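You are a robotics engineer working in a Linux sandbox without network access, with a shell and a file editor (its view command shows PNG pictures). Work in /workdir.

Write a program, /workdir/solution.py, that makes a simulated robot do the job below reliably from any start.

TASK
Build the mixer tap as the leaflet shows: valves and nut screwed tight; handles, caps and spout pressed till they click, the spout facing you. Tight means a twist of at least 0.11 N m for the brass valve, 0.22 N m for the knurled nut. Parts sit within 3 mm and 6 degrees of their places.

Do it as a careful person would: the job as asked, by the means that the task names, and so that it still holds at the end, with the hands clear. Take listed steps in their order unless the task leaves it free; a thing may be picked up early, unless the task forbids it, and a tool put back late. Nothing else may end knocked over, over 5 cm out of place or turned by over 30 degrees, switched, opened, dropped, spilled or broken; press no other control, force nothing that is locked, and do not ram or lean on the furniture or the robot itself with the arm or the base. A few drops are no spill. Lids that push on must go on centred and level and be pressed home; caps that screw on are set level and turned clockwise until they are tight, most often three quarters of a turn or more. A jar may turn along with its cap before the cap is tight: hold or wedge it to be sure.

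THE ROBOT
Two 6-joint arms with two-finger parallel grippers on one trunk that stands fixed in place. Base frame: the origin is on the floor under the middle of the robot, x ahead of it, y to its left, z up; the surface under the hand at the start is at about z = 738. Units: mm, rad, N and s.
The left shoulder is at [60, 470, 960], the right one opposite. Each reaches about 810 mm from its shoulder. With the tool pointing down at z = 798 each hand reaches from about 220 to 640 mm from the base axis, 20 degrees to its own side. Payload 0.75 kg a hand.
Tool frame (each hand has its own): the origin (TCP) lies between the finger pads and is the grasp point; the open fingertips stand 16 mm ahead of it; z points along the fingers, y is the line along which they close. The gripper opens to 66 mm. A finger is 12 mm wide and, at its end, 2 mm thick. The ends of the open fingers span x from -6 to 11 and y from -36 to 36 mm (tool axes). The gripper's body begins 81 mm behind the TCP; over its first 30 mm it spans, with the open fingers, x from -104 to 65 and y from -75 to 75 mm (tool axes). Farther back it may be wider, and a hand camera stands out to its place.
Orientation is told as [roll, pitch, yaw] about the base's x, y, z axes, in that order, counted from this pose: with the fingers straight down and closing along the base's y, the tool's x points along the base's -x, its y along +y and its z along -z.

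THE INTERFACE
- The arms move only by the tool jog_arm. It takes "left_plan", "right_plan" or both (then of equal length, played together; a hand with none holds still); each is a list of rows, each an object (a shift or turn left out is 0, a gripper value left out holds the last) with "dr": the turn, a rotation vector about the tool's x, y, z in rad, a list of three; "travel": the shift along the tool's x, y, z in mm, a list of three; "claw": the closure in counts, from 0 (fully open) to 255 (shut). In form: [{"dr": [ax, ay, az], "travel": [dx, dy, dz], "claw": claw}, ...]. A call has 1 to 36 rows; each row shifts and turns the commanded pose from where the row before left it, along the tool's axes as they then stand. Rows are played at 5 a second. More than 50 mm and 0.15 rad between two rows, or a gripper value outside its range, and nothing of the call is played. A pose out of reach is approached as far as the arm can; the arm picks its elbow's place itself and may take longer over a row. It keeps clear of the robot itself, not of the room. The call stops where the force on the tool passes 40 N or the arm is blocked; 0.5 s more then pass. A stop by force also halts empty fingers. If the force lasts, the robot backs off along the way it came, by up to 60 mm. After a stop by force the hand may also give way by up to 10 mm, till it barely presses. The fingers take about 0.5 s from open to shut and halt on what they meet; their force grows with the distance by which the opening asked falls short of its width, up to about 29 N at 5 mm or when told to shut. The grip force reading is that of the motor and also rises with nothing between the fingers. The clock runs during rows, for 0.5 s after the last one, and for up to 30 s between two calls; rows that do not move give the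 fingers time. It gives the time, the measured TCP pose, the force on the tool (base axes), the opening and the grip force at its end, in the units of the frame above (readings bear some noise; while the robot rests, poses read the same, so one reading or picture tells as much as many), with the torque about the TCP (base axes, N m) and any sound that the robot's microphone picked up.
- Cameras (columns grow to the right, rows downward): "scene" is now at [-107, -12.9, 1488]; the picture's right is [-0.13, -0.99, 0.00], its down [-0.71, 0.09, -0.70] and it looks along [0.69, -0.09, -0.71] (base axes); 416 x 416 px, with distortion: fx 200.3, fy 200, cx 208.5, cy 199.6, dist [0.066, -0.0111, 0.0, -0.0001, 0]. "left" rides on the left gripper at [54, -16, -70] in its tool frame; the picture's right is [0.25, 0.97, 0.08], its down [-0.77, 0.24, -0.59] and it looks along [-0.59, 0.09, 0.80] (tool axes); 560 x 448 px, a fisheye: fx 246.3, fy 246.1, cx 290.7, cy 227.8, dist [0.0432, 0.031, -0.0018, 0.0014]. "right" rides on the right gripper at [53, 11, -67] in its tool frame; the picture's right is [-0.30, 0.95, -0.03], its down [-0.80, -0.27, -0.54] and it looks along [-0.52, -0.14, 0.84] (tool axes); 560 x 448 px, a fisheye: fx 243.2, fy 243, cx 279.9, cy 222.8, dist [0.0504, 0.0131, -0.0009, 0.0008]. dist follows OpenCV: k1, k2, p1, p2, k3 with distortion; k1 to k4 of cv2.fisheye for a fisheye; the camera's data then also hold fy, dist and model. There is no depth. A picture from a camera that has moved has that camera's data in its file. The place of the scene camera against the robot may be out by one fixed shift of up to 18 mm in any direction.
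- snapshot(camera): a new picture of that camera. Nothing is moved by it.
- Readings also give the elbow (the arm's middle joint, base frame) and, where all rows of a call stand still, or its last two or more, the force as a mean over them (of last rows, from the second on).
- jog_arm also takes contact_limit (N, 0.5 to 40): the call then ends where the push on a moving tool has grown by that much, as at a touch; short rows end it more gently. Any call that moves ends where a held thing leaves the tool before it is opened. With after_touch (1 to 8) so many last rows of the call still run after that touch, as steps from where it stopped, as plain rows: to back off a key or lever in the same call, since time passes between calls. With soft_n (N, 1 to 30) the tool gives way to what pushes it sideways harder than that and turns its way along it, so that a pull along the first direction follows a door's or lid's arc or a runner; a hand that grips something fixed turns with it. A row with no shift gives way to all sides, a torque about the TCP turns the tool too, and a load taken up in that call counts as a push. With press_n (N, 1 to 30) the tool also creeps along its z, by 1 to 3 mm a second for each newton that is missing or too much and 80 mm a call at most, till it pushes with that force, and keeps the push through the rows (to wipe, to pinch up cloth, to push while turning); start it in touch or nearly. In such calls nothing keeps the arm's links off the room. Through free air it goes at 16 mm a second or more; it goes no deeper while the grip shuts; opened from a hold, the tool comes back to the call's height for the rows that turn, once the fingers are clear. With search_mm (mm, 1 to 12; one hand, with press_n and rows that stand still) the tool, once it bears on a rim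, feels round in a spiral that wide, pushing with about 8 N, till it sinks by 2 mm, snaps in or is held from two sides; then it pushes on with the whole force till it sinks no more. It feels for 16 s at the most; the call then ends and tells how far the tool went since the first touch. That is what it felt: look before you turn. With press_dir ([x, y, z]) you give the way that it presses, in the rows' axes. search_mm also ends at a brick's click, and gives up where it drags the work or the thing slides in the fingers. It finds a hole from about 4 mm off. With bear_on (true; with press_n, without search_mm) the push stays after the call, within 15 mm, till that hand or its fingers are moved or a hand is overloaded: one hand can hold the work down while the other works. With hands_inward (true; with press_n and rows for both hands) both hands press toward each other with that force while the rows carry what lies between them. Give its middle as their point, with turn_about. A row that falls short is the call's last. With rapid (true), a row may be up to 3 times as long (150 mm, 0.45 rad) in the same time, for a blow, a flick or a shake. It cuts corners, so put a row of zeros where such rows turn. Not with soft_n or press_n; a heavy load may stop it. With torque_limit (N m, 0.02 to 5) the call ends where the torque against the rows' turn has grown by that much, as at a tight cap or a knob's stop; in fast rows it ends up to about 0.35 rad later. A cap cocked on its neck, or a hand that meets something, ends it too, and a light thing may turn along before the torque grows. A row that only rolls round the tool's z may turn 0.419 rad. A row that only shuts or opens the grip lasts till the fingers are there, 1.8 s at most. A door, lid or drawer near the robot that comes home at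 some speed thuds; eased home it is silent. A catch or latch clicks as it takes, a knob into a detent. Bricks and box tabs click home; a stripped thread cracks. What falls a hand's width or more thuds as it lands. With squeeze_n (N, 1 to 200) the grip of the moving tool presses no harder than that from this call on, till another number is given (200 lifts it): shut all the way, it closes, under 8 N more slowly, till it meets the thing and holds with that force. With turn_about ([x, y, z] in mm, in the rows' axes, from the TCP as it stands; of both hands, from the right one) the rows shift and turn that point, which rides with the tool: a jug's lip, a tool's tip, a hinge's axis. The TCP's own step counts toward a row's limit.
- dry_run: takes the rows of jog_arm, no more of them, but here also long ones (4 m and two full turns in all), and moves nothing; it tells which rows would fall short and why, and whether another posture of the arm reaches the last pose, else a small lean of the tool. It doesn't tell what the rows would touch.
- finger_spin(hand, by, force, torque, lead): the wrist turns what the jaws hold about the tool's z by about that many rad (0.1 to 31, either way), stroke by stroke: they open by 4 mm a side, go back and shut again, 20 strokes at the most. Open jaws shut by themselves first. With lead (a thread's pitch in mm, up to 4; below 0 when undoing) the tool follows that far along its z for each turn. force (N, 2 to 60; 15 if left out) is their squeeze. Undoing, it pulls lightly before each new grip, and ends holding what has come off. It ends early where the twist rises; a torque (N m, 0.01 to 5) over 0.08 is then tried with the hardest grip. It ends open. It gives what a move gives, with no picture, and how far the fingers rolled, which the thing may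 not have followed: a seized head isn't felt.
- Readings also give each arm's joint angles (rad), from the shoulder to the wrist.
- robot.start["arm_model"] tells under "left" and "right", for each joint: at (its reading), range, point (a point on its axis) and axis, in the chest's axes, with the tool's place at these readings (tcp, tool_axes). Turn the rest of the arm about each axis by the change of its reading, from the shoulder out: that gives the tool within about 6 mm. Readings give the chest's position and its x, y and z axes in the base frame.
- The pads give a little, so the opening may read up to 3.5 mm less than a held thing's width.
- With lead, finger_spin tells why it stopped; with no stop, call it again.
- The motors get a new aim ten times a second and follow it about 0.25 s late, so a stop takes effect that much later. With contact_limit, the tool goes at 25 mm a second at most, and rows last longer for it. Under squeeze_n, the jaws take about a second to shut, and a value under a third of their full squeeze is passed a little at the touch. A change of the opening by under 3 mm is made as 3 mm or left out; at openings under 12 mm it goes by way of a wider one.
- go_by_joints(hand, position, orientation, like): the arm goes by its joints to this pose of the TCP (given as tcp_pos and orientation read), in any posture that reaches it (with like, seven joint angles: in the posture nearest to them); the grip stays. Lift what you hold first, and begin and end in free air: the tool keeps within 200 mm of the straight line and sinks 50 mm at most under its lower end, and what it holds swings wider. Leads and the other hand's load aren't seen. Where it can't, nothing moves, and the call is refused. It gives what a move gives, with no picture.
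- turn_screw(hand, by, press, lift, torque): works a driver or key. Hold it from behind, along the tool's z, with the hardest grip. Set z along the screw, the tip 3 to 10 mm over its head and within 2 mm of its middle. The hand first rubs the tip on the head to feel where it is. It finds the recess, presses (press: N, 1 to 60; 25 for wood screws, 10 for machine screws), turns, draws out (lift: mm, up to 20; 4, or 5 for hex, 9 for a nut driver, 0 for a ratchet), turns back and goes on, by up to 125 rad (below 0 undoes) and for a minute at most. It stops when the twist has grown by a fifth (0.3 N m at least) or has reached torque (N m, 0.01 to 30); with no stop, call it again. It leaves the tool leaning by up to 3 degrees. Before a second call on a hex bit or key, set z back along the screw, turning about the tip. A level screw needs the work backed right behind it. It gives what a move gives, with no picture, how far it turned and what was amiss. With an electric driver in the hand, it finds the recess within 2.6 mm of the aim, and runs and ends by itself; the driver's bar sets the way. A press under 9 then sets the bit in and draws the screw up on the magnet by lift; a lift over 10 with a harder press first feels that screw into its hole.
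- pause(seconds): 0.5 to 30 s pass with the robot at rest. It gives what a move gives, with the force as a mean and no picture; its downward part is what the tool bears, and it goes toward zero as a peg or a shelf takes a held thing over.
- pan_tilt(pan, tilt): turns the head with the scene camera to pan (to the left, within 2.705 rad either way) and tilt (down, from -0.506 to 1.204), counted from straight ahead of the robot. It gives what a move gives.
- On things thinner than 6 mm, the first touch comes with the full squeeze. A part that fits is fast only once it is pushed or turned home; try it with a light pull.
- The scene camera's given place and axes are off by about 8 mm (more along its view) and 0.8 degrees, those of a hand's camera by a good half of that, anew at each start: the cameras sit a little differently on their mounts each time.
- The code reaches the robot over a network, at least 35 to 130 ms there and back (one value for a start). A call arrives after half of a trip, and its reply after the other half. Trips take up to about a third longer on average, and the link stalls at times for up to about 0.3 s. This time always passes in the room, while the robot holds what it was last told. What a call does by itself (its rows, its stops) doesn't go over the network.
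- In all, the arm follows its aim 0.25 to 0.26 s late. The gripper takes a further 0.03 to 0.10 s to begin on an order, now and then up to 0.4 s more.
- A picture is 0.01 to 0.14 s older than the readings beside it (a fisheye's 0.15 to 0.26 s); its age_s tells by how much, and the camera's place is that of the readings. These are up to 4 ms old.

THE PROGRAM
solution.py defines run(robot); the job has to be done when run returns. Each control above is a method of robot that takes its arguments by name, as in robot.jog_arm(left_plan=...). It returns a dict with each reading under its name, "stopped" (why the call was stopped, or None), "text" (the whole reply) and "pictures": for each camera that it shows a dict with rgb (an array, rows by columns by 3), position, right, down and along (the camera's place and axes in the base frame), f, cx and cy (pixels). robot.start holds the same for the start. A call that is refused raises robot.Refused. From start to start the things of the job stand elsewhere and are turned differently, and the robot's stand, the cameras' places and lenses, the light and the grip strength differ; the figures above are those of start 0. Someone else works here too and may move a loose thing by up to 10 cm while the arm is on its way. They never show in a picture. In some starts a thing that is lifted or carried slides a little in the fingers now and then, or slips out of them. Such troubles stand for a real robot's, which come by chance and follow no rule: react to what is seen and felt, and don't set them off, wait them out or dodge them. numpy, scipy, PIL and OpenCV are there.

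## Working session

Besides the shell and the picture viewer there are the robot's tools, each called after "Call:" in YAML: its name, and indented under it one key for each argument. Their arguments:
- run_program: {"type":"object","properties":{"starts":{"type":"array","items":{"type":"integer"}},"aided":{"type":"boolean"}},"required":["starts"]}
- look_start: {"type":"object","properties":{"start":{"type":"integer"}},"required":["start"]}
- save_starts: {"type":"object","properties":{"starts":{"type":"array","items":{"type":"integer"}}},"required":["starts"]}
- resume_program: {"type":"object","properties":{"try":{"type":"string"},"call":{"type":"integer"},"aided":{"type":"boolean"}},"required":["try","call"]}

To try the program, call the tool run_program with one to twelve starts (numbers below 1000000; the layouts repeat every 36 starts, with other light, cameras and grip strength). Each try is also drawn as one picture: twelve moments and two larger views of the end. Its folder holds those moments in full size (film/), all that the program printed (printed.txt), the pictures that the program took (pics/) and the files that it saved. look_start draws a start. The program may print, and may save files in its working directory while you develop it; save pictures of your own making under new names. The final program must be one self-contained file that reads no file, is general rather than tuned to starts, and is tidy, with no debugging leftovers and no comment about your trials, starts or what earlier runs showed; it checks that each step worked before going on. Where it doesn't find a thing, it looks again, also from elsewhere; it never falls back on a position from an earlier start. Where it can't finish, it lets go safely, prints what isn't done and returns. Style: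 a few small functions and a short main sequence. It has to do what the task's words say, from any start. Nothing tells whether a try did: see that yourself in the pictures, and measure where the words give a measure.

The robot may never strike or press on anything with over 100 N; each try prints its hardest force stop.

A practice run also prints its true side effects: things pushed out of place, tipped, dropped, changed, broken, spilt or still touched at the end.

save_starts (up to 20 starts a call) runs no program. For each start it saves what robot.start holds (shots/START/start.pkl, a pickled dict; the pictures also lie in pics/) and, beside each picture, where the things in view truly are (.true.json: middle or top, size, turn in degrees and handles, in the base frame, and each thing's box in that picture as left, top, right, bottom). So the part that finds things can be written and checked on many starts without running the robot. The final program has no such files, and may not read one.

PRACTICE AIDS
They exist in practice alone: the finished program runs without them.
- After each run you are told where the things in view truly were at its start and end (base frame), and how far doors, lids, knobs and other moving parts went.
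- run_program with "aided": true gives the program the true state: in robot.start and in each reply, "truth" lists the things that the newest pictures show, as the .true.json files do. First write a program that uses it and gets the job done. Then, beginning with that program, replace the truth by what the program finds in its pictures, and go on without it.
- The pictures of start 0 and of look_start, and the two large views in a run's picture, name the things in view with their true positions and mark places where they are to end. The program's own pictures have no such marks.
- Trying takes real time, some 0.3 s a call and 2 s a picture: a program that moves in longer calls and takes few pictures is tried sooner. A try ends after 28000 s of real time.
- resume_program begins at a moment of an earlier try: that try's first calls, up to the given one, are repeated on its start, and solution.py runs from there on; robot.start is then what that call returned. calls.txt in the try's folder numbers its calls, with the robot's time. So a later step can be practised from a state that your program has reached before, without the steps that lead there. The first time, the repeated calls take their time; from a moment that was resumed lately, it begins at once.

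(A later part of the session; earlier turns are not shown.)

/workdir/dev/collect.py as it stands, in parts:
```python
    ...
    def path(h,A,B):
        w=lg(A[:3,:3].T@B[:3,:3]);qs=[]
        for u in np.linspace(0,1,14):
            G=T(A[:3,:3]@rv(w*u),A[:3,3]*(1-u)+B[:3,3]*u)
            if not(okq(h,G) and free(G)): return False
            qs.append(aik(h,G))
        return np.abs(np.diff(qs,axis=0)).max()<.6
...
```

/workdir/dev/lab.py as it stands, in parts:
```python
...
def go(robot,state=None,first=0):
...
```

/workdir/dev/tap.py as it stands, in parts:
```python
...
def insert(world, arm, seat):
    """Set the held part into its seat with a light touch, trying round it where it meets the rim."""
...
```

```bash
cd /workdir && cat src/g_handling.py src/h_body.py
```

```text
# ---------------------------------------------------------------- picking and placing

PINCH = (1, 0, 11)


@dataclass
class Carry:
    """A way to bring a part to a frame; grip is the tool's pose in the part's frame."""
    cost: float
    part: Part
    arm: Arm
    grip: np.ndarray
    width: float
    frame: np.ndarray


def pinching(frame, turn=0, lean=0):
    """The tool's pose with its fingertips on both sides of the frame's origin."""
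    return frame @ rz(turn) @ ry(lean) @ DOWN @ inv(at(*PINCH))


def grips_of(world, part):
    """The (grip, width, cost) in which a part can be held, but for its symmetry."""
    kind, shape, found = KINDS[part.kind], world.shape(part.kind, np.eye(4)), []
    turns = {"valve": [pi / 6], "handle": [pi / 4], "spout": np.radians(np.arange(0, 360, 10))}.get(part.kind, [0])
    places = [(world.at(0, 0, height) @ rz(turn), width, 4 * rank)
              for rank, (height, width) in enumerate(kind.grips) for turn in turns]
    if part.kind == "handle":
        places.append((world.at(0, 0, 17), 56, 5))
    elif abs(part.frame[2, 2]) < 0.5 and kind.height < WIDEST:
        places += [(world.at(0, 0, kind.height / 2) @ rx(tilt), kind.height, 4) for tilt in (-pi / 2, pi / 2)]
    for place, width, cost in places:
        points = hand_points(width * world.scale)
        margin = np.where(np.arange(len(points)) < len(GRIPPER_POINTS), 5, -1)
        for lean in np.radians(np.arange(-170, 181, 10) if place[2, 2] > 0.5 else np.arange(0, 60, 10)):
            grip = pinching(place, 0, lean)
            if (shape.distance(apply(grip, points), 6) > margin).all():
                found.append((grip, width * world.scale, cost))
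    return found


def strain(arm, tools):
    """How awkward each pose is for an arm; infinite where it is out of reach."""
    _, _, elbow, forearm, wrist, roll = np.moveaxis(arm.inverse(tools), -1, 0)
    steep = -tools[..., 2, 2]
    cost = (12 * (1 - steep) + 0.1 * roll ** 2 + 0.2 * forearm ** 2 + 8 * (0.95 - elbow).clip(0)
            + 6 * (0.55 - wrist).clip(0) + 10 * (np.abs(roll - arm.bias[5]) - 2.8).clip(0))
    return np.where((steep > 0.45) & arm.reaches(tools) & arm.reaches(at(0, 0, 35) @ tools), cost, np.inf)


def crowding(arm, tool, width, obstacles):
    """How tight the room is for the hand to come, open this wide, and lift; infinite where there is none."""
    points = hand_points(width)
    margin = np.r_[(-points[:, 2] / 14).clip(0, 6), np.full(len(FOREARM_POINTS), 8)]
    for place in (tool, tool @ at(0, 0, -45), at(0, 0, 35) @ tool, at(0, 0, 5) @ tool):
        room = (arm.gaps(arm.inverse(place), points, obstacles, 14) - margin).min()
        if room < 0:
            return np.inf
    return max(0, 5 - room) ** 2 / 4


def easiest(arm, frame, sides, grip, width, obstacles):
    """The least cost of a grip among a part's symmetric poses, and the turn to that pose."""
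    turns = np.array([rz(2 * pi * i / sides) for i in range(sides)])
    tools = frame @ turns @ grip
    strains, best = strain(arm, tools), (np.inf, None)
    for i in np.argsort(strains):
        if strains[i] < best[0] - 0.2:
            cost = strains[i] + crowding(arm, tools[i], width + 10, obstacles)
            best = (cost, turns[i]) if cost < best[0] else best
    return best


def pickups(world, part, frame, grips):
    """The carries that can begin with the part lying at this frame."""
    obstacles, found = world.obstacles(part), []
    for arm, (grip, width, extra) in product(world.arms, grips):
        cost, turn = easiest(arm, frame, KINDS[part.kind].sides, grip, width, obstacles)
        if cost < np.inf:
            found.append(Carry(cost + extra, part, arm, turn @ grip, width, frame))
    return found


def beginnings(world, part):
    """The carries that can begin now."""
    held = [Carry(0, part, arm, inv(arm.hold), arm.width, None) for arm in world.arms if arm.held is part]
    return held or pickups(world, part, part.frame, grips_of(world, part))


def best_carry(world, part, starts, frames):
    """The cheapest of these carries that can end at one of the frames."""
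    obstacles, best = world.obstacles(part), Carry(np.inf, part, None, None, 0, None)
    for start, frame in product(sorted(starts, key=lambda carry: carry.cost), frames):
        if start.cost < best.cost:
            cost, turn = easiest(start.arm, at(0, 0, 1) @ frame, KINDS[part.kind].sides, start.grip,
                                 start.width, obstacles)
            if start.cost + 1.5 * cost < best.cost:
                best = replace(start, cost=start.cost + 1.5 * cost, frame=frame @ turn)
    return best


def lying(world, kind):
    """A part's pose when it lies on its side, with its middle over the origin."""
    tilt, lift = {"bush": (1.41, 14.5), "valve": (pi / 2, 11)}.get(kind, (pi / 2, KINDS[kind].grips[0][1] / 2))
    return world.at(0, 0, lift) @ rx(tilt) @ world.at(0, 0, -KINDS[kind].height / 2)


def free_spots(world, part, keep_out):
    """Places on the board with room round them, the roomiest first."""
    points = apply(world.board @ scaled(world.scale), lattice(range(-340, 301, 10), range(-115, 116, 10), [7]))
    room = (Shape(solids=world.solids(part).solids[1:]) + keep_out).distance(points, 70)
    spots = []
    while room.max() > 36 and len(spots) < 14:
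        spots.append(points[room.argmax()])
        room[norm(points - spots[-1], axis=1) < 60] = 0
    return [at(*spot) @ world.at(0, 0, -7) for spot in spots]


def best_relay(world, part, seats, keep_out=Shape()):
    """The carry to a free spot from which the part is easiest to bring to one of the seats."""
    upright = [] if part.kind in ("valve", "spout") else [np.eye(4)]
    sideways = [rz(i * pi / 4) @ lying(world, part.kind) for i in range(8)]
    rests = upright if upright and part.frame[2, 2] > 0.7 else upright + sideways
    starts, grips, best = beginnings(world, part), grips_of(world, part), (np.inf, None)
    for spot, rest in product(free_spots(world, part, keep_out), rests):
        first = best_carry(world, part, starts, [spot @ rest])
        if first.cost < best[0]:
            again = pickups(world, part, first.frame, grips)
            stranded = 100 - 30 * rest[2, 2] + abs(spot[1, 3]) / 5 if again else np.inf
            cost = first.cost + min(stranded, best_carry(world, part, again, seats).cost)
            best = (cost, first) if cost < best[0] else best
    if best[1] is None:
        raise Failed(f"the {part.kind} can't be taken where it lies")
    return best[1]


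def approach(world, arm, part, grip, width):
    """Bring the open fingers round a part, looking again on the way."""
    obstacles = world.obstacles(part)
    openings = [opening for opening in (WIDEST, width + 20, width + 10) if opening <= WIDEST]
    arm.open(min(openings, key=lambda opening: round(min(99, crowding(arm, part.frame @ grip, opening, obstacles)))))
    world.travel(arm, part.frame @ grip @ at(0, 0, -80 if part.kind == "spout" else -50))
    turn = 0.001 if KINDS[part.kind].sides == 24 and abs(part.frame[2, 2]) > 0.8 else 0.1
    for share in (1, 0.4):
        if refit(world, part, [world.look(arm)], np.multiply((0.02, 0.02, turn, 5, 5, 0.5), share)) < 0.38:
            world.parts.remove(part)
            raise Failed(f"the {part.kind} is not where it was")
        arm.settle(part.frame @ grip @ at(0, 0, -35), part.frame @ grip @ at(0, 0, -22), 3 * share)
    arm.move(part.frame @ grip, 4)
    if norm((arm.tool - part.frame @ grip)[:3, 3]) > 1.5:
        arm.settle(part.frame @ grip @ at(0, 0, -15), part.frame @ grip, 1.2)


def pick(world, carry):
    arm, part = carry.arm, carry.part
    if arm.held is part:
        return
    approach(world, arm, part, carry.grip, carry.width)
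    arm.shut()
    if not -4.5 < arm.width - carry.width < 1.5:
        world.parts.remove(part)
        raise Failed(f"the fingers missed the {part.kind}")
    aside = apply(inv(arm.tool) @ part.frame @ carry.grip, PINCH)[1]
    arm.held, arm.hold, part.seat = part, at(0, -aside, 0) @ inv(arm.tool) @ part.frame, None
    arm.move(at(0, 0, 40) @ arm.tool, 6)


def watch(world, arm):
    """Look at the held part and at the tap."""
    view, part = world.look(arm), arm.held
    if arm.width < 3 or refit_hold(world, arm, view) < 0.3:
        raise Failed(f"the {part.kind} has slipped")
    if not view.located:
        raise Failed("the tap is not where it was")


def lower(arm, goal, start, end):
    """Let the held part down gently along goal(height); tells the height at which it stops."""
    def height():
        return apply(arm.tool, arm.hold[:3, 3])[2] - apply(goal(0), arm.hold[:3, 3])[2]

    arm.run_in(goal(start + 14), goal(start - 2), push=0)
    stalls = 0
    while stalls < 2 and height() > end - 2.5:
        before = height()
        arm.move(goal(before - (6 if before > end + 8 and not stalls else 2.5)), 2, push=1 + 2 * stalls)
        stalls = stalls + 1 if height() > before - 0.8 else 0
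    return height()


def release(world, arm):
    part, arm.held = arm.held, None
    part.frame = arm.tool @ arm.hold
    arm.relax()
    arm.open(arm.width + 12)
    arm.move(arm.tool @ at(0, 0, -80 if part.kind == "spout" else -40))


def put_down(world, carry):
    arm = carry.arm

    def goal(height):
        return at(0, 0, height) @ carry.frame @ inv(arm.hold)

    pick(world, carry)
    world.travel(arm, goal(35))
    refit_hold(world, arm, world.look(arm))
    lower(arm, goal, 3, 0)
    release(world, arm)
    carry.part.frame = carry.frame
# ---------------------------------------------------------------- bringing the work within reach

def take_hold(world, arm, tool, opening):
    """Bring the open fingers round something on the board; tool() tells where by the latest picture."""
    arm.open(opening)
    world.travel(arm, tool() @ at(0, 0, -75))
    if not world.look(arm).located:
        raise Failed("the board is not where it was")
    arm.settle(tool() @ at(0, 0, -45), tool() @ at(0, 0, -28), 2)
    arm.move(tool(), 5)


def let_go(world, arms):
    for arm in arms:
        arm.relax()
    for arm in arms:
        arm.open(arm.width + 14)
        arm.move(arm.tool @ at(0, 0, -75))
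        arm.anchor()
        arm.open()
        arm.busy = False
    if not any([world.look(arm, wide=True).located for arm in arms]):
        raise Failed("the board is not where it was")


def best_grip(arm, frames, grips, width, obstacles):
    """The cost and the best of these grips on something that is to go through the frames."""
    tools = np.array([frame @ grips for frame in frames])
    costs, best = strain(arm, tools).max(0), (np.inf, None)
    for i in np.argsort(costs):
        if costs[i] < best[0] - 0.2 and np.abs(np.diff(arm.inverse(tools[:, i]), axis=0)).max() < 2:
            cost = (costs[i] + crowding(arm, tools[0, i], width, obstacles)
                    + max(crowding(arm, tool, width, Shape()) for tool in tools[::-4, i]))
            best = (cost, grips[i]) if cost < best[0] else best
    return best


def set_aside(world, part, body, keep_out):
    seats = [body @ seat for kind, x in STEPS if kind == part.kind for seat in seats_of(world, kind, x)]
    put_down(world, best_relay(world, part, seats, keep_out))


def slide_board(world, goal):
    """Slide the board over the table, each hand holding one of its pegs."""
    frames = [between(world.board, goal, u) for u in np.linspace(0, 1, 21)]
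    for part in world.standing():
        points = world.shape(part.kind, part.frame).edges[:, 0]
        if points[:, 2].min() < goal[2, 3] - 4 and min(world.shape("board", f).distance(points).min() for f in frames) < 15:
            set_aside(world, part, world.body, Shape())
    for arm in world.arms:
        options = []
        for x, y, width in ((270, -95, 38), (190, 0, 45)):
            grips = np.array([pinching(world.at(-arm.sign * x, y, 9), i * pi / 12, lean)
                              for i in range(24) for lean in np.radians(np.arange(-40, 41, 10))])
            options.append((*best_grip(arm, frames, grips, width, world.obstacles()), width))
        cost, grip, width = min(options, key=lambda option: option[0])
        if cost == np.inf:
            raise Failed("no peg of the board is free")
        take_hold(world, arm, lambda: world.board @ grip, width)
        arm.busy = True
    for arm in world.arms:
        arm.shut()
    holds = [inv(world.board) @ arm.tool for arm in world.arms]
    frames = [between(world.board, goal, u) for u in np.linspace(0, 1, 21)]
    reply = world.robot.jog_arm(**{f"{arm.side}_plan": arm.rows_along(arm.inverse(frames @ hold), 0)
                                   for arm, hold in zip(world.arms, holds)})
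    for arm in world.arms:
        arm.read(reply)
    (a, b), (c, d) = [hold[:3, 3] for hold in holds], [arm.tool[:3, 3] for arm in world.arms]
    yaw = np.arctan2(*(d - c)[1::-1]) - np.arctan2(*(b - a)[1::-1])
    board = at(*(c + d) / 2) @ rz(yaw) @ at(*(a + b) / -2)
    world.shifted(board, board @ inv(world.board) @ world.body)
    let_go(world, world.arms)


def reach_to(world, points):
    """How far each point is from each shoulder, seen from above."""
    return np.array([norm((points - arm.shoulder)[..., :2], axis=-1) for arm in world.arms])


def bring_near(world, to_lift):
    """Slide the board to where one hand can lift the body, or to where both can work on it."""
    def flaw(board):
        reach = reach_to(world, apply(board @ inv(world.board) @ world.body, [(-80, 0, 0), (0, 0, 0), (80, 0, 0)]))
        front = apply(board @ scaled(world.scale), [(-390, -150, 0), (390, -150, 0)])[:, 0].min()
        cost = max(0, 225 - front) / 3 + norm((board - world.board)[:2, 3]) / 100
        if to_lift:
            return cost + max(0, reach[:, 1].min() - 470) / 10
        return cost + max(0, reach.min(0).max() - 540) / 8 + (reach[:, 1] - 610).clip(0).sum() / 35

    best = min((world.berth @ at(x, y, 0) for x in range(-150, 151, 10) for y in range(-100, 1, 10)), key=flaw)
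    if flaw(world.board) > flaw(best) + 1.5:
        slide_board(world, best)


def plan_turn(world, angle):
    """The poses through which the body is carried to turn it, and the loose parts in its way."""
    def gaps(frames, things):
        middles, radii = map(np.array, zip(*things))
        local = np.einsum("fij,tj->fti", inv(frames), np.c_[middles, np.ones(len(middles))])[..., :2]
        return norm((np.abs(local) - np.multiply((130, 55), world.scale)).clip(0), axis=2).min(0) - radii

    loose = [part for part in world.standing() if part.seat is None]
    parts = [(middle_of(world, part), 28 if part.kind in ("handle", "valve") else 22) for part in loose]
    pegs = [piece[1:] for piece in world.shape("board", world.board).solids[1:]]
    room, near = (np.minimum(9, gaps([world.body], things) - 1) for things in (pegs, parts))
    even, best = np.linspace(0, 1, 33), (np.inf, None, None)
    early, late = (3 * even).clip(0, 1), (1.5 * even - 0.5).clip(0, 1)
    orders = (early, late), (even, even), (1 - early[::-1], 1 - late[::-1])
    for x, y, (shifts, turns) in product(range(-30, 31, 10), range(-70, 71, 10), orders):
        way = apply(world.board, (x, y, 0)) - world.body[:3, 3]
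        frames = np.array([at(*way * s) @ world.body @ rz(angle * t) for s, t in zip(shifts, turns)])
        clear, struck = gaps(frames, pegs), gaps(frames, parts) < near
        cost = (2.5 * struck.sum() + 3 * (room - clear).clip(0).sum() + max(0, 18 - clear.min()) / 6 + norm(way) / 50
                + y / 80 + max(0, reach_to(world, frames[-1, :3, 3]).min() - 500) / 15
                + max(0, 335 - frames[-1, 0, 3]) / 5)
        if cost < best[0]:
            best = cost, frames, [part for part, hit in zip(loose, struck) if hit]
    return best[1:]


def carry_body(world, frames):
    """Take the body by its middle and carry it through these poses, just clear of the board."""
    grips = np.array([pinching(world.at(0, 0, 33), turn, lean) for turn in (0, pi) for lean in (0, -0.2, 0.2)])
    cost, grip, arm = min(((*best_grip(arm, frames, grips, WIDEST, world.obstacles()), arm) for arm in world.arms),
                          key=lambda option: option[0] + norm(frames[0, :3, 3] - option[2].shoulder) / 20)
    if cost == np.inf:
        raise Failed("the body is out of reach")
    moves = inv(world.body) @ frames
    take_hold(world, arm, lambda: world.body @ grip, WIDEST)
    arm.shut()
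    start, grip, lag = arm.tool, inv(world.body) @ arm.tool, np.zeros(2)
    for pull in (10, 14, 16, 18, 20, 22):
        arm.move(at(0, 0, 7) @ start, push=-pull)
        if arm.stopped or arm.tool[2, 3] > start[2, 3] + 5:
            break
    for leg in np.array_split(world.body @ moves @ grip, 6):
        if not arm.stopped:
            arm.follow(arm.inverse(at(*lag, 7) @ leg), push=-pull)
            lag = (lag + 0.6 * (leg[-1] - arm.tool)[:2, 3]).clip(-15, 15)
    arm.move(at(0, 0, start[2, 3] - arm.tool[2, 3]) @ arm.tool, 2, push=-8 * (not arm.stopped))
    world.shifted(world.board, arm.tool @ inv(grip))
    let_go(world, [arm])


def face_front(world):
    """Turn the body till its labels face the robot, and bring it to where both hands can work on it."""
    for _ in range(10):
        angle = wrap(-pi / 2 - yaw_of(world.body) + yaw_of(world.board) - yaw_of(world.berth))
        bring_near(world, to_lift=abs(angle) > 0.09)
        if abs(angle) <= 0.09:
            return
        frames, in_way = plan_turn(world, np.clip(angle, -2.4, 2.4))
        if in_way:
            set_aside(world, in_way[0], frames[-1], join(world.shape("body", frame) for frame in frames[::2]))
        else:
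            carry_body(world, frames)
    raise Failed("the body does not come round")


def put_back(world):
    """Slide the board back to where it lay."""
    for _ in range(3):
        if norm((world.board - world.berth)[:2, 3]) < 20:
            return
        slide_board(world, world.berth)
    raise Failed("the board does not go back")
```

```bash
cd /workdir && cat src/i_assembly.py dev/lab.py dev/see.py dev/ed.py dev/build.py; cat tmp/off.py
```

```text
# ---------------------------------------------------------------- building the tap

STEPS = [("ring", -80), ("ring", 80), ("valve", -80), ("valve", 80), ("cover", -80), ("cover", 80),
         ("bush", 0), ("nut", 0), ("handle", -80), ("handle", 80), ("cap", -80), ("cap", 80), ("spout", 0)]


def seats_of(world, kind, x):
    """The poses on the body in which a part may be set down."""
    return [world.at(x, 0, KINDS[kind].rest) @ rz(i * pi / 12) for i in range(4 if kind == "valve" else 1)]


def fetch(world, kind, x):
    """Take a part so that it can go on its seat; if need be, lay it down elsewhere first."""
    for _ in range(4):
        parts = [arm.held for arm in world.arms if arm.held] or [
            part for part in world.parts
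            if part.kind == kind and part.seat is None and (kind != "cap" or part.red == (x < 0))]
        if not parts:
            raise Failed(f"no {kind} is in sight")
        seats = [world.body @ seat for seat in seats_of(world, kind, x)]
        carry = min((best_carry(world, part, beginnings(world, part), seats) for part in parts),
                    key=lambda carry: min(carry.cost, 99) + norm((carry.part.frame - seats[0])[:2, 3]) / 50)
        if carry.cost < np.inf:
            seat = inv(world.body) @ carry.frame
            pick(world, carry)
            return carry.arm, seat
        put_down(world, best_relay(world, carry.part, seats))
    raise Failed(f"the {kind} can't be brought to its seat")


def insert(world, arm, seat):
    """Set the held part into its seat with a light touch, trying round it where it meets the rim."""
    kind = KINDS[arm.held.kind]
    depth, off = (kind.entry - kind.rest) * world.scale, (0, 0)

    def goal(height):
        return at(*off, height) @ world.body @ seat @ inv(arm.hold)

    world.travel(arm, goal(depth + 35))
    watch(world, arm)
    for attempt in range(12):
        off = around(1, 0.7 * np.sqrt(attempt), phase=2.4 * attempt)[0, :2]
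        arm.run_in(goal(depth + 14), goal(depth + 5))
        watch(world, arm)
        arm.settle(goal(depth + 14), goal(depth + 4), 0.9)
        if lower(arm, goal, depth, 0) < depth / 2:
            return
        arm.move(at(0, 0, 8) @ arm.tool, 4, push=0)
    raise Failed(f"the {arm.held.kind} does not go in")


def push_home(arm):
    """Push down harder and harder; tells whether it clicked."""
    start = arm.tool
    for push in (5, 8, 11, 14, 17, 20, 23, 26, 30):
        arm.move(at(0, 0, arm.tool[2, 3] - start[2, 3]) @ start, push=push)
        if "snap" in arm.text or "click" in arm.text:
            return True
        if arm.stopped or arm.tool[2, 3] < start[2, 3] - (8 if arm.held else 20):
            break
    return False


def inspect(world, arm, part):
    """Look at a part on the tap; tells the height of its foot. One that sits askew counts as loose."""
    support = refit(world, part, [world.look(arm)], (0.03, 0.03, 0.05, 0.7, 0.7, 3))
    seen = inv(world.body) @ part.frame
    if support < 0.35:
        world.parts.remove(part)
        raise Failed(f"the {part.kind} is not on the tap")
    if norm((seen - part.seat)[:2, 3]) > 3.5 or seen[2, 2] < np.cos(0.15):
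        part.seat, part.fast = None, False
        raise Failed(f"the {part.kind} sits askew")
    part.seat = flat(*part.seat[:2, 3], seen[2, 3], yaw_of(seen))
    part.frame = world.body @ part.seat
    return seen[2, 3] / world.scale


def arm_over(world, part):
    return min(world.arms, key=lambda arm: norm(part.frame[:3, 3] - arm.shoulder))


def screw(world, part):
    """Turn a part clockwise, stroke by stroke, until it is tight."""
    kind, arm = KINDS[part.kind], arm_over(world, part)
    height, width = kind.grips[0]
    grips = [pinching(world.at(0, 0, height), (i + 0.5) * pi / 3) for i in range(6)]
    grip = min(grips, key=lambda grip: abs((arm.inverse(part.frame @ grip) - arm.bias)[5] + 2.35))

    def goal(rise):
        return at(0, 0, rise) @ world.body @ part.seat @ grip

    arm.open()
    world.travel(arm, goal(50))
    world.look(arm)
    arm.run_in(goal(35), goal(20))
    world.look(arm)
    loose = None
    for _ in range(12):
        arm.settle(goal(10), goal(0), 1)
        arm.shut()
        if not -7 < arm.width - width * world.scale < 1.5:
            raise Failed(f"the fingers missed the {part.kind}")
        arm.move(arm.tool, push=3)
        first = arm.angles[5]
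        arm.roll(0.3, 0.1, torque_limit=0.12)
        loose = np.clip(arm.twist, 0, 0.2) if loose is None else loose
        if not arm.stopped:
            arm.roll(2.55 - arm.aim[5], 0.145, torque_limit=0.12)
        for _ in range(10 if arm.stopped else 0):
            if arm.twist < loose + kind.twist:
                arm.roll(0.035, 0.1)
        part.fast = arm.twist > loose + kind.twist
        turned = arm.angles[5] - first
        sunk = min(1.8 * turned / (2 * pi), part.seat[2, 3] - kind.level * world.scale)
        part.seat = at(0, 0, -sunk) @ part.seat @ rz(-turned)
        arm.open()
        if part.fast:
            break
        back = (arm.angles[5] + 2.9) // (pi / 3) * pi / 3
        arm.relax()
        arm.roll(-back, 0.4)
        grip = grip @ rz(-back)
    arm.move(at(0, 0, 45) @ arm.tool)
    arm.anchor()
    return arm


def press(world, part):
    """Press on a part's top with the fingertips."""
    kind, arm = KINDS[part.kind], arm_over(world, part)
    grips = np.array([world.at(0, 0, kind.height) @ rz(i * pi / 6) @ ry(lean) @ DOWN @ at(-3.5, 0, -16)
                      for i in range(12) for lean in (0, 0.15)])
    grip = grips[strain(arm, part.frame @ grips).argmin()]

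    def goal(height):
        return at(0, 0, height) @ part.frame @ grip

    arm.open(kind.press_width * world.scale)
    world.travel(arm, goal(35))
    world.look(arm)
    arm.settle(goal(16), goal(5), 0.9)
    arm.run_in(goal(16), goal(-1), push=0)
    part.fast = push_home(arm) or not kind.clicks
    arm.relax()
    arm.move(at(0, 0, 35) @ arm.tool)
    arm.anchor()
    arm.open()
    return arm


def mount(world, name, x):
    """One step of the leaflet: put the part on, make it fast and check it."""
    kind = KINDS[name]
    part = next((part for part in world.parts
                 if part.kind == name and part.seat is not None and abs(part.seat[0, 3] - x) < 20), None)
    if part is None:
        arm, seat = fetch(world, name, x)
        part = arm.held
        insert(world, arm, seat)
        part.fast = kind.clicks and push_home(arm)
        release(world, arm)
        part.seat = seat
        level = inspect(world, arm, part)
    if not part.fast and (kind.twist or kind.press_width):
        arm = screw(world, part) if kind.twist else press(world, part)
        level = inspect(world, arm, part)
        if not part.fast:
            raise Failed(f"the {name} is not fast")


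def back_off(world):
    """Free both hands of whatever they touch, keeping only a part that is truly held."""
    for arm in world.arms:
        if arm.held and arm.width < 3:
            world.parts.remove(arm.held)
            arm.held = None
        arm.busy = False
        if norm((arm.tool - arm.home)[:3, 3]) > 60:
            arm.relax()
            if not arm.held:
                arm.open(arm.width + 12)
            arm.move(at(0, 0, 40) @ arm.tool if arm.held else arm.tool @ at(0, 0, -40), push=0)
            arm.anchor()


def persist(world, job, *details):
    """Do a job; where it fails, look round afresh and try again."""
    for attempt in range(5):
        try:
            if attempt:
                back_off(world)
                look_round(world, attempt)
            return job(world, *details)
        except Failed as trouble:
            print(f"{trouble}; trying again")
    raise Failed("it failed five times")


def run(robot):
    world, left = World(robot), list(STEPS)
    try:
        for arm in world.arms:
            calibrate(world, arm)
        look_round(world, 0)
        world.berth = world.board
        persist(world, face_front)
        while left:
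            persist(world, mount, *left[0])
            left.pop(0)
        persist(world, put_back)
    except (Failed, robot.Refused) as trouble:
        print(f"Stopped: {trouble}. Not done:", ", ".join(name for name, _ in left))
    for arm in world.arms:
        world.travel(arm, arm.home)
import sys,pickle,os,time,traceback
import tap
from tap import *
np.set_printoptions(precision=1,suppress=True,linewidth=190)
NAME={'trim ring':'ring','nylon bush':'bush','knurled nut':'nut','valve cover':'cover','red cap':'cap','blue cap':'cap','cross handle':'handle','brass valve':'valve','curved spout':'spout'}
OUT=None;W=[None]
def P(*a):
    global OUT
    if OUT is None: OUT=open('out.txt','w')
    print(f'[{Rob.n}]',*[round(float(x),2) if isinstance(x,(float,np.floating)) else x for x in a],file=OUT,flush=True)
class Rob:
    n=0;truth=[];last=None;t=0
    def __init__(s,robot,n=0): s.r=robot;s.start=robot.start;s.Refused=robot.Refused;Rob.n=n;Rob.truth=robot.start.get('truth',[]);s.seen=list(Rob.truth)
    def __getattr__(s,name):
        def call(**kw):
            r=getattr(s.r,name)(**kw);Rob.n+=1;Rob.last=r;Rob.t=r.get('t',Rob.t)
            if 'truth' in r: Rob.truth=r['truth'];s.seen+=r['truth']
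            extra=[l for l in r['text'].split('\n') if not l.startswith(('t:','left_','right_','chest','head','left joints','right joints','stops so far','truth'))] if name!='snapshot' else []
            if extra: P('   >>',name,' / '.join(extra).split('; the commanded')[0][:230])
            return r
        return call
def keep(w,tag,*more):
    r=w.robot;w.robot=None
    for a in w.arms: a.robot=None
    pickle.dump((Rob.n,w,*more),open(f'state_{tag}.pkl','wb'));w.robot=r
    for a in w.arms: a.robot=r
def restore(robot,path):
    n,w=pickle.load(open(path,'rb'))[:2];w.robot=Rob(robot,n);W[0]=w
    for a in w.arms: a.robot=w.robot
    return w
def true_parts(w):
    seen=w.robot.seen;b=[t for t in seen if t['name']=='tap parts board'][-1];off=w.board[:3,3]-[*b['centre'][:2],b['foot_top_z'][0]+12*w.scale];out=[]
    for t in seen[::-1]:
        k=NAME.get(t['name'])
        if not k: continue
        if k=='spout': F=w.board@w.at(345,20.5,5.5)@rx(.05)
        else: F=at(*(t['centre']+off))@rz(np.radians(t['yaw']))@rx(np.radians(t['tilt']))@w.at(0,0,-KINDS[k].height/2)
        same=[p for p in out if p.kind==k]
        if len(same)<KINDS[k].count and all(norm((p.frame-F)[:3,3])>25 for p in same): out.append(Part(k,F,'red' in t['name']))
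    return out
def rel(name,near=None):
    """truth of a thing in the body's frame"""
    b=[t for t in Rob.truth if t['name']=='tap body']
    if not b: return ''
    b=b[0];B=inv(at(*b['centre'][:2],b['foot_top_z'][0])@rz(np.radians(b['yaw'])));s=b['size'][0]/260
    L=[(apply(B,[*t['centre'][:2],t['foot_top_z'][0]])/s,t['yaw']-b['yaw'],t['tilt']) for t in Rob.truth if NAME.get(t['name'])==name]
    if near is not None: L=sorted(L,key=lambda l:norm(l[0][:2]-near[:2]))[:1]
    return 'T'+' '.join(f'{l[0]} y{l[1]:.0f} t{l[2]}' for l in L)
def show(M): return np.r_[M[:3,3],np.degrees(turn_of(M))]
def onbody(w,F):
    M=inv(w.body)@F;return f'{M[:3,3]/w.scale} y{np.degrees(yaw_of(M)):.0f} t{np.degrees(np.arccos(min(1,M[2,2]))):.1f}'
def where(w,p,F=None):
    F=p.frame if F is None else F;return f'{p.kind} {onbody(w,F)} '+rel(p.kind,(inv(w.body)@F)[:3,3])
def inhand(a): return where(W[0],a.held,a.tool@a.hold) if a.held else ''
def hook(name,before=None,after=None,owner=tap):
    f=getattr(owner,name)
    def g(*a,**k):
        if before: before(*a,**k)
        t=time.process_time();r=f(*a,**k);g.cpu=time.process_time()-t
        if after: after(r,*a,**k)
        return r
    setattr(owner,name,g)
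def tb(): return [(t['centre'][:2],t['yaw'],t['tilt']) for t in Rob.truth if t['name'] in('tap body','tap parts board')]
def lean(M): return int(round(np.degrees(np.arccos(np.clip(-M[2,2],-1,1)))))
def instrument():
    tap.print=lambda *a:P('!!',*a)
    hook('__init__',after=lambda r,w,robot:W.__setitem__(0,w),owner=World)
    hook('locate',after=lambda r,w,a,v,wide:r or P('   locate failed',v.fit.support,[(len(f),round(float(f.sum()/(len(f)+.01)),2)) for f in v.fit.found]),owner=World)
    hook('calibrate',after=lambda r,*a:P('calibrate',r))
    hook('mount',before=lambda w,k,x:(P('==',k,x,'t',Rob.t),keep(w,Rob.n)))
    hook('face_front',before=lambda w:(P('== body t',Rob.t),keep(w,Rob.n)))
    est=lambda w:(w.state[17:19],np.degrees(wrap(w.state[19])),w.state[12:14],np.degrees(wrap(w.state[15])),tb())
    hook('plan_turn',before=lambda w,a:keep(w,Rob.n),after=lambda r,w,a:P('turn',np.degrees(a),'from',(inv(w.board)@w.body)[:2,3],'to',(inv(w.board)@r[0][-1])[:2,3],r[0][-1][:2,3],[p.kind for p in r[1]]))
    hook('slide_board',before=lambda w,g:P('slide by',(g-w.board)[:2,3],'to',g[:2,3]),after=lambda r,w,g:P('slid',*est(w)))
    hook('carry_body',after=lambda r,w,*a:P('carried',*est(w)))
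    hook('follow',after=lambda r,a,path,push=None:push and push<0 and P('   pull',push,a.force,a.twist,a.width,(a.tool-a.forward(path[-1]))[:3,3]),owner=Arm)
    hook('relax',before=lambda a:norm(a.force)>18 and P('   relax from',a.force,a.twist,a.width),owner=Arm)
    hook('pick',before=lambda w,c:P('pick',c.arm.side,'cost',c.cost,'leans',lean(c.part.frame@c.grip),lean(c.frame@c.grip),where(w,c.part)),after=lambda r,w,c:P('   got',c.arm.width-c.width,show(c.grip@c.arm.hold)))
    hook('best_relay',after=lambda r,w,*a:P('relay to',onbody(w,r.frame),'cpu',tap.best_relay.cpu))
    hook('refit',after=lambda r,w,p,v,s:len(v)==1 and (P('   refit',r,where(w,p)),keep(w,Rob.n)))
    hook('refit_hold',after=lambda r,w,a,v:(P('   hold',r,v.fit.support,a.hold[:3,3],inhand(a)),keep(w,Rob.n)))
    hook('lower',after=lambda r,a,g,s,e:P('   lower',r,'of',s,a.force,inhand(a)))
    hook('push_home',after=lambda r,a:P('   push',r,a.force,inhand(a)))
    hook('roll',after=lambda r,a,ang,*x,**k:ang>0 and P('   roll',ang,a.angles[5],'tw',a.twist,a.width,a.force),owner=Arm)
    def saveviews(r,w,*a):
        P('survey',len(r),np.array([v.fit.support for v in r])*100//1,w.state[12:]);keep(w,f'survey{Rob.n}',[(v.lens,v.frame,v.cover) for v in r],true_parts(w) if Rob.truth else None,w.robot.seen[-600:])
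    hook('survey',after=saveviews)
def truth_look(w,attempt):
    if not w.scale: P('overview',w.overview());w.parts=[Part('spout',w.board@w.at(345,20.5,5.5)@rx(.05))]
    if len(w.parts)==13: return
    tap.survey(w);old=[p for p in w.parts if p.seat is not None or p in [a.held for a in w.arms]]
    w.parts=old+[p for p in true_parts(w) if all(o.kind!=p.kind or norm((o.frame-p.frame)[:3,3])>25 for o in old)]
def go(robot,state=None,first=0):
    instrument()
    try:
        if state is None: return tap.run(Rob(robot))
        w=restore(robot,'/workdir/runs/'+state)
        if first<0: tap.persist(w,tap.face_front)
        for s in STEPS[max(first,0):]: tap.persist(w,tap.mount,*s)
        tap.persist(w,tap.put_back)
        for a in w.arms: w.travel(a,a.home)
    except Exception: P('!! CRASH',traceback.format_exc())
    finally: P('END t',Rob.t,'cpu',time.process_time())
import json,glob,pickle
from tap import *;from plot import grid,panel
np.set_printoptions(precision=2,suppress=True,linewidth=190)
def pic(run,call):
    """picture taken at (or last before) this call"""
    calls=[l.split() for l in open(f'{run}/calls.txt') if l[0].isdigit()];later=sum(int(c[0])>call and c[-1]=='snapshot' for c in calls)
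    F=sorted(glob.glob(f'{run}/pics/*.png'),key=lambda f:int(f.split('/')[-1].split('_')[0]));f=F[-1-later]
    p=json.load(open(f[:-3]+'json'));p['rgb']=cv2.imread(f)[...,::-1].copy();p['file']=f;return p
def crop(v,target,half=40,n=400,pts=(),up=(0,0,1)):
    d=np.array(target)-v.eye;L=norm(d);z=d/L;x=np.cross(z,up);x/=norm(x);y=np.cross(z,x)
    g=(np.arange(n)+.5)/n*2*half-half;Q=np.array(target)+g[None,:,None]*x+g[:,None,None]*y
    im=sample(v.lens['rgb'],v.project(apply(inv(v.frame),Q)),cv2.INTER_CUBIC)[...,::-1]
    im=np.clip(im*(225/np.percentile(v.lens['rgb'],97)),0,255).astype('u1').copy()
    for k,Pt in enumerate(pts):
        u=np.reshape(Pt,(-1,3))-v.eye;u=u/(u@z)[:,None]*L
        for a in (np.c_[u@x,u@y]+half)/(2*half)*n-.5:
            if np.abs(a).max()<3000: cv2.circle(im,tuple(np.round(a*4).astype(int)),4,[(0,255,0),(0,0,255),(255,0,255),(255,255,0)][k%4],-1,cv2.LINE_AA,2)
    return im
def label(im,t): cv2.putText(im,str(t),(3,13),0,.42,(0,0,0),3);cv2.putText(im,str(t),(3,13),0,.42,(0,255,255),1,cv2.LINE_AA);return im
def dots(w,v,kind,F,others=Shape()):
    M=F@scaled(w.scale);return apply(M,v.outline(SHAPES[kind],M,others)[:,0])
def state(run,tag):
    n,w=pickle.load(open(f'{run}/state_{tag}.pkl','rb'));p=pic(run,n);v=View(p);a=[a for a in w.arms if a.side in p['file'][-12:]][0];v.frame=a.tool@a.mount;return w,a,v
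def top(w,title='',k=.5):
    im=np.full((300,560,3),255,'u1');c=w.board[:2,3];Q=lambda p:(int(280-(p[1]-c[1])*k),int(160-(p[0]-c[0])*k))
    poly=lambda F,pts,col:cv2.polylines(im,[np.array([Q(p) for p in apply(F@scaled(w.scale),[(*a,0) for a in pts])])],True,col,1)
    for a in w.arms:
        for r in (555,600): cv2.circle(im,Q(a.shoulder),int(r*k),(220,220,255),1)
    poly(w.board,oblong(0,0,390,150),(100,160,200));poly(w.body,oblong(0,0,130,55),(0,0,0));poly(w.body,oblong(-80,-42,25,9),(0,0,255));poly(w.board,oblong(0,187,350,2),(180,180,180))
    for _,m,r in w.shape('board',w.board).solids[1:]: cv2.circle(im,Q(m),int(r*k),(100,160,200),1)
    for p in w.standing():
        if p.seat is None:
            for e in w.shape(p.kind,p.frame).edges[::3,0]: im[np.clip(Q(e)[1],0,299),np.clip(Q(e)[0],0,559)]=(0,120,0)
            cv2.putText(im,p.kind[:2],Q(p.frame[:3,3]+[25,15,0]),0,.35,(200,0,0),1)
    for a in w.arms:
        for e in apply(a.tool,w.load_points(a)): cv2.circle(im,Q(e),0,(200,0,200),1)
    cv2.rectangle(im,(0,0),(559,299),(0,0,0));cv2.putText(im,title,(3,13),0,.42,(0,0,0),1);return im
def sub(f,a,b,n=1):
    p=f if '/' in f else __import__('glob').glob(f'/workdir/src/{f}*.py')[0];s=open(p).read()
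    assert s.count(a)==n,(f,a[:70],s.count(a));open(p,'w').write(s.replace(a,b))
def func(f,name,new):
    """replace a whole function / method"""
    import re
    p=__import__('glob').glob(f'/workdir/src/{f}*.py')[0];s=open(p).read()
    m=re.search(r'^( *)def '+name+r'\(.*?\n(?=\n*(?:^ {0,%d}\S|\Z))'%(len(new)-len(new.lstrip(' '))),s,re.S|re.M);assert m,name
    open(p,'w').write(s[:m.start()]+new.rstrip('\n')+'\n'+s[m.end():])
import glob,sys
src='\n\n'.join(open(f).read() for f in sorted(glob.glob('/workdir/src/*.py')))
open('/workdir/dev/tap.py','w').write(src)
if 'final' in sys.argv: open('/workdir/solution.py','w').write(src)
import sys,time;sys.path[:0]=['/workdir/dev','/workdir/tmp']
from lab import *
from layouts import things
class R:
    def __init__(s,k): s.start=pickle.load(open(f'/workdir/shots/{k}/start.pkl','rb'));s.seen=things(k)
def fake(k):
    r=R(k);w=World(r);b=[t for t in r.seen if t['name']=='tap parts board'][0];o=[t for t in r.seen if t['name']=='tap body'][0];s=b['size'][0]/780
    w.state[12:]=*b['centre'][:2],b['foot_top_z'][0]+12*s,np.radians(b['yaw']),s,*o['centre'][:2],np.radians(o['yaw']);w.parts=true_parts(w);w.berth=w.board
    for a in w.arms: a.angles=a.aim=a.inverse(a.home)
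    return w
class V: located=True
def follow(a,path,push=None):
    a.angles=a.aim=np.array(path[-1])
    if (np.abs(np.diff(path,axis=0))>.6).any(): LOG.append('JUMP')
Arm.follow=follow;Arm.jog=lambda *a,**k:None;Arm.anchor=lambda a:None;World.look=lambda *a,**k:V;tap.refit=lambda *a:1;tap.refit_hold=lambda *a:1
Arm.open=lambda a,w=66:setattr(a,'width',min(w,66));Arm.shut=lambda a:setattr(a,'width',getattr(a,'next',50))
hook('pick',before=lambda w,c:(setattr(c.arm,'next',c.width-1),LOG.append(f'{c.part.kind[:2]}{c.arm.side[0].upper()}{lean(c.part.frame@c.grip)}/{lean(c.frame@c.grip)}')))
def ra(a,path,push): follow(a,path)
Arm.rows_along=ra;R.jog_arm=lambda *a,**k:None;rd=Arm.read;Arm.read=lambda a,r:r and rd(a,r)
hook('slide_board',after=lambda r,w,g:LOG.append(f'SL{(inv(w.berth)@g)[:2,3].round().astype(int).tolist()}'.replace(' ','')));hook('carry_body',before=lambda w,f:LOG.append(f'T{np.degrees(yaw_of(inv(f[0])@f[-1])):.0f}m{norm((f[0]-f[-1])[:2,3]):.0f}r{reach_to(w,f[:,:3,3]).min(0).max():.0f}'))
hook('put_down',after=lambda *a:LOG.append('>'))
def dump(w,k,kind,e):
    os.chdir('/workdir/tmp/fail');keep(w,f'{k}_{kind}',str(e),traceback.format_exc())
def one(k):
    global LOG;LOG=[];w=fake(k);t=time.process_time()
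    try: tap.face_front(w);LOG.append(f'yaw{np.degrees(w.state[19]):.0f}');abs(wrap(w.state[19]+pi/2))>.25 and dump(w,k,'yaw','')
    except Failed as e: LOG.append(f'FAIL({e})');dump(w,k,'body',e)
    for kind,x in STEPS:
        try:
            a,seat=tap.fetch(w,kind,x);p=a.held;insert(w,a,seat);release(w,a);p.seat=seat@w.at(0,0,KINDS[kind].level-KINDS[kind].rest);p.frame=w.body@p.seat
        except Failed as e:
            LOG.append(f'FAIL({kind} {str(e)[-14:]}'+''.join(f' @{(inv(w.body)@p.frame)[:2,3].round()} d{min(norm((p.frame[:3,3]-a.shoulder)[:2]) for a in w.arms):.0f}' for p in w.parts if p.kind==kind and p.seat is None)+')')
            dump(w,k,kind,e)
            for a in w.arms: a.held=None;a.angles=a.inverse(a.home)
    try: tap.put_back(w)
    except Failed as e: LOG.append(f'FAIL({e})');dump(w,k,'back',e)
    return f'{k} '+' '.join(l.replace('0/0','') if l[3:]=='0/0' else l for l in LOG)+f' {time.process_time()-t:.0f}s'
if __name__=='__main__':
    os.system('rm -rf /workdir/tmp/fail;mkdir /workdir/tmp/fail')
    from multiprocessing import Pool
    for l in Pool(2).imap(one,[int(a) for a in sys.argv[1:]] or range(36)): print(l,flush=True)
    import see,glob
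    F=sorted(glob.glob('/workdir/tmp/fail/*'));F and see.grid([see.top(pickle.load(open(f,'rb'))[1],f[24:-4]+' '+pickle.load(open(f,'rb'))[2]) for f in F[:15]],3)
```

```bash
cd /workdir && python dev/build.py && cat > solution.py <<'E'
import sys;sys.path.insert(0,'/workdir/dev')
import lab
lab.tap.look_round=lab.truth_look
def run(robot): lab.go(robot)
E
cp solution.py dev/stub_aided.py; cat dev/plot.py; cat tmp/layouts.py | head -20
```

```text
import numpy as np,cv2
COL=[(200,0,0),(0,0,220),(0,150,0),(0,140,220),(160,0,160),(120,120,0),(0,0,0)]
def panel(series,title='',W=380,H=260,lines=True):
    im=np.full((H,W,3),255,'u1');xs=np.concatenate([np.asarray(s[0],float) for s in series]);ys=np.concatenate([np.asarray(s[1],float) for s in series])
    x0,x1,y0,y1=xs.min(),xs.max()+1e-9,ys.min(),ys.max()+1e-9
    P=lambda x,y:(int(40+(x-x0)/(x1-x0)*(W-50)),int(H-20-(y-y0)/(y1-y0)*(H-40)))
    if y0<0<y1: cv2.line(im,P(x0,0),P(x1,0),(200,200,200))
    if x0<0<x1: cv2.line(im,P(0,y0),P(0,y1),(200,200,200))
    for k,(x,y) in enumerate(series):
        pts=[P(a,b) for a,b in zip(x,y)]
        if lines: cv2.polylines(im,[np.array(pts)],False,COL[k%7],1,cv2.LINE_AA)
        for p in pts: cv2.circle(im,p,2,COL[k%7],-1)
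    for t,p in((title,(60,12)),(f'{y1:.3g}',(0,24)),(f'{y0:.3g}',(0,H-20)),(f'{x0:.3g}',(30,H-4)),(f'{x1:.3g}',(W-45,H-4))): cv2.putText(im,t,p,0,.4,(0,0,0),1,cv2.LINE_AA)
    cv2.rectangle(im,(0,0),(W-1,H-1),(180,180,180));return im
def grid(ims,cols,out='/workdir/tmp/m.png'):
    H=max(i.shape[0] for i in ims);W=max(i.shape[1] for i in ims)
    ims=[np.pad(i,((0,H-i.shape[0]),(0,W-i.shape[1]),(0,0))) for i in ims]
    while len(ims)%cols: ims.append(np.zeros_like(ims[0]))
    cv2.imwrite(out,np.vstack([np.hstack(ims[i:i+cols]) for i in range(0,len(ims),cols)]))
import json,sys,numpy as np,cv2
def things(s):
    seen={}
    for c in ['scene','right','left']:
        for t in json.load(open(f'/workdir/shots/{s}/pics/000_{c}.true.json'))['things']:
            seen[(t['name'],tuple(t['centre']))]=t
    return list(seen.values())
if __name__=='__main__':
    ims=[]
    col={'tap body':(60,60,60),'brass valve':(0,180,220),'cross handle':(200,0,200),'valve cover':(0,160,0),'nylon bush':(255,200,0),'knurled nut':(0,0,0),'trim ring':(128,128,128),'red cap':(0,0,255),'blue cap':(255,0,0),'curved spout':(100,100,0),'tap parts board':(100,160,200),'tap leaflet':(200,200,200)}
    for s in range(36):
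        T=things(s); im=np.full((260,480,3),255,'u1')
        P=lambda p:(int(220-p[1]*0.42),int(330-p[0]*0.42))
        for sy in (470,-470): cv2.circle(im,P((60,sy)),int(585*.42),(220,220,255),1)
        b=[t for t in T if t['name']=='tap parts board'][0]; y=np.radians(b['yaw']); Rb=np.array([[np.cos(y),-np.sin(y)],[np.sin(y),np.cos(y)]]); sc=b['size'][0]/747
        line=f"{s:2d} n={len(T)} board {b['centre'][:2]} z{b['foot_top_z'][0]} yaw{b['yaw']} s={sc:.3f} "
        for t in T:
            y=np.radians(t['yaw']);R=np.array([[np.cos(y),-np.sin(y)],[np.sin(y),np.cos(y)]]);c=np.array(t['centre'][:2]);sz=t['size']
            if t['name']=='brass valve': sz=[sz[0],sz[2]]
            if t['name'] in('tap body','brass valve','tap parts board','curved spout','tap leaflet'):
```

Call:
run_program:
  starts: [25,21]
  aided: true

```text
start 25: the program ran to its end; ended at 1990 s after 1041 calls; force stops 2, the hardest at 43 N; side effects: none; picture: runs/026_start25/film.png
truly, at the start (base frame, mm): tap body middle [393.0, -7.0, 786.0], turned -83.0 degrees; trim ring middle [349.0, 163.0, 756.0], turned 130.0 degrees; valve cover middle [535.0, 326.0, 757.0], turned -127.0 degrees; trim ring middle [320.0, -210.0, 756.0], turned -93.0 degrees; valve cover middle [476.0, -188.0, 757.0], turned 169.0 degrees; nylon bush middle [476.0, 394.0, 746.0], turned 31.0 degrees; brass valve middle [300.0, 162.0, 754.0], turned 160.0 degrees; cross handle middle [482.0, 226.0, 756.0], turned 163.0 degrees; red cap middle [348.0, 245.0, 758.0], turned -93.0 degrees; brass valve middle [555.0, -196.0, 755.0], turned -78.0 degrees; cross handle middle [540.0, -289.0, 756.0], turned -142.0 degrees; blue cap middle [316.0, -289.0, 758.0], turned -93.0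 degrees; knurled nut middle [508.0, 32.0, 756.0], turned -36.0 degrees; curved spout middle [375.0, -367.0, 837.0], turned -93.0 degrees; tap parts board middle [426.0, -27.0, 753.0], turned -93.0 degrees; tap leaflet middle [758.0, -88.0, 864.0], turned -107.0 degrees
truly, at the end (base frame, mm): tap body middle [416.0, 10.0, 786.0], turned -73.0 degrees; trim ring middle [393.0, 86.0, 799.0], turned 138.0 degrees; valve cover middle [439.0, -65.0, 817.0], turned -41.0 degrees; trim ring middle [439.0, -65.0, 799.0], turned -72.0 degrees; valve cover middle [393.0, 86.0, 817.0], turned -147.0 degrees; nylon bush middle [416.0, 10.0, 822.0], turned -72.0 degrees; cross handle middle [392.0, 86.0, 844.0], turned -166.0 degrees; red cap middle [392.0, 86.0, 859.0], turned -102.0 degrees; cross handle middle [440.0, -65.0, 844.0], turned -73.0 degrees; blue cap middle [440.0, -65.0, 859.0], turned -105.0 degrees; knurled nut middle [416.0, 10.0, 827.0], turned 49.0 degrees; curved spout middle [492.0, -306.0, 836.0], turned -127.0 degrees

start 21: the program ran to its end; ended at 1759 s after 940 calls; force stops 6, the hardest at 44 N; side effects: tap board was pushed out of place; picture: runs/026_start21/film.png
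truly, at the start (base frame, mm): tap body middle [508.0, 55.0, 791.0], turned -4.0 degrees; trim ring middle [447.0, 216.0, 761.0], turned -52.0 degrees; valve cover middle [635.0, 179.0, 763.0], turned 95.0 degrees; trim ring middle [436.0, -159.0, 761.0], turned -91.0 degrees; valve cover middle [432.0, -64.0, 763.0], turned 139.0 degrees; nylon bush middle [473.0, 401.0, 763.0], turned 141.0 degrees; brass valve middle [576.0, 234.0, 760.0], turned -35.0 degrees; cross handle middle [628.0, 383.0, 761.0], turned 78.0 degrees; red cap middle [441.0, 295.0, 764.0], turned 8.0 degrees; brass valve middle [514.0, -231.0, 760.0], turned 152.0 degrees; cross handle middle [646.0, -266.0, 761.0], turned -69.0 degrees; blue cap middle [435.0, -238.0, 764.0], turned -91.0 degrees; knurled nut middle [527.0, 393.0, 761.0], turned -37.0 degrees; curved spout middle [498.0, -313.0, 842.0], turned -91.0 degrees; tap parts board middle [532.0, 28.0, 758.0], turned -91.0 degrees
truly, at the end (base frame, mm): tap body middle [427.0, 146.0, 791.0], turned -88.0 degrees; trim ring middle [426.0, 225.0, 804.0], turned -59.0 degrees; valve cover middle [425.0, 225.0, 822.0], turned 91.0 degrees; trim ring middle [429.0, 67.0, 804.0], turned -73.0 degrees; valve cover middle [430.0, 67.0, 822.0], turned 152.0 degrees; nylon bush middle [426.0, 147.0, 827.0], turned 91.0 degrees; cross handle middle [425.0, 225.0, 849.0], turned 10.0 degrees; red cap middle [425.0, 225.0, 864.0], turned 0.0 degrees; cross handle middle [429.0, 67.0, 849.0], turned 2.0 degrees; blue cap middle [346.0, -134.0, 764.0], turned -90.0 degrees; knurled nut middle [427.0, 146.0, 832.0], turned 6.0 degrees; curved spout middle [410.0, -209.0, 842.0], turned -89.0 degrees
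```

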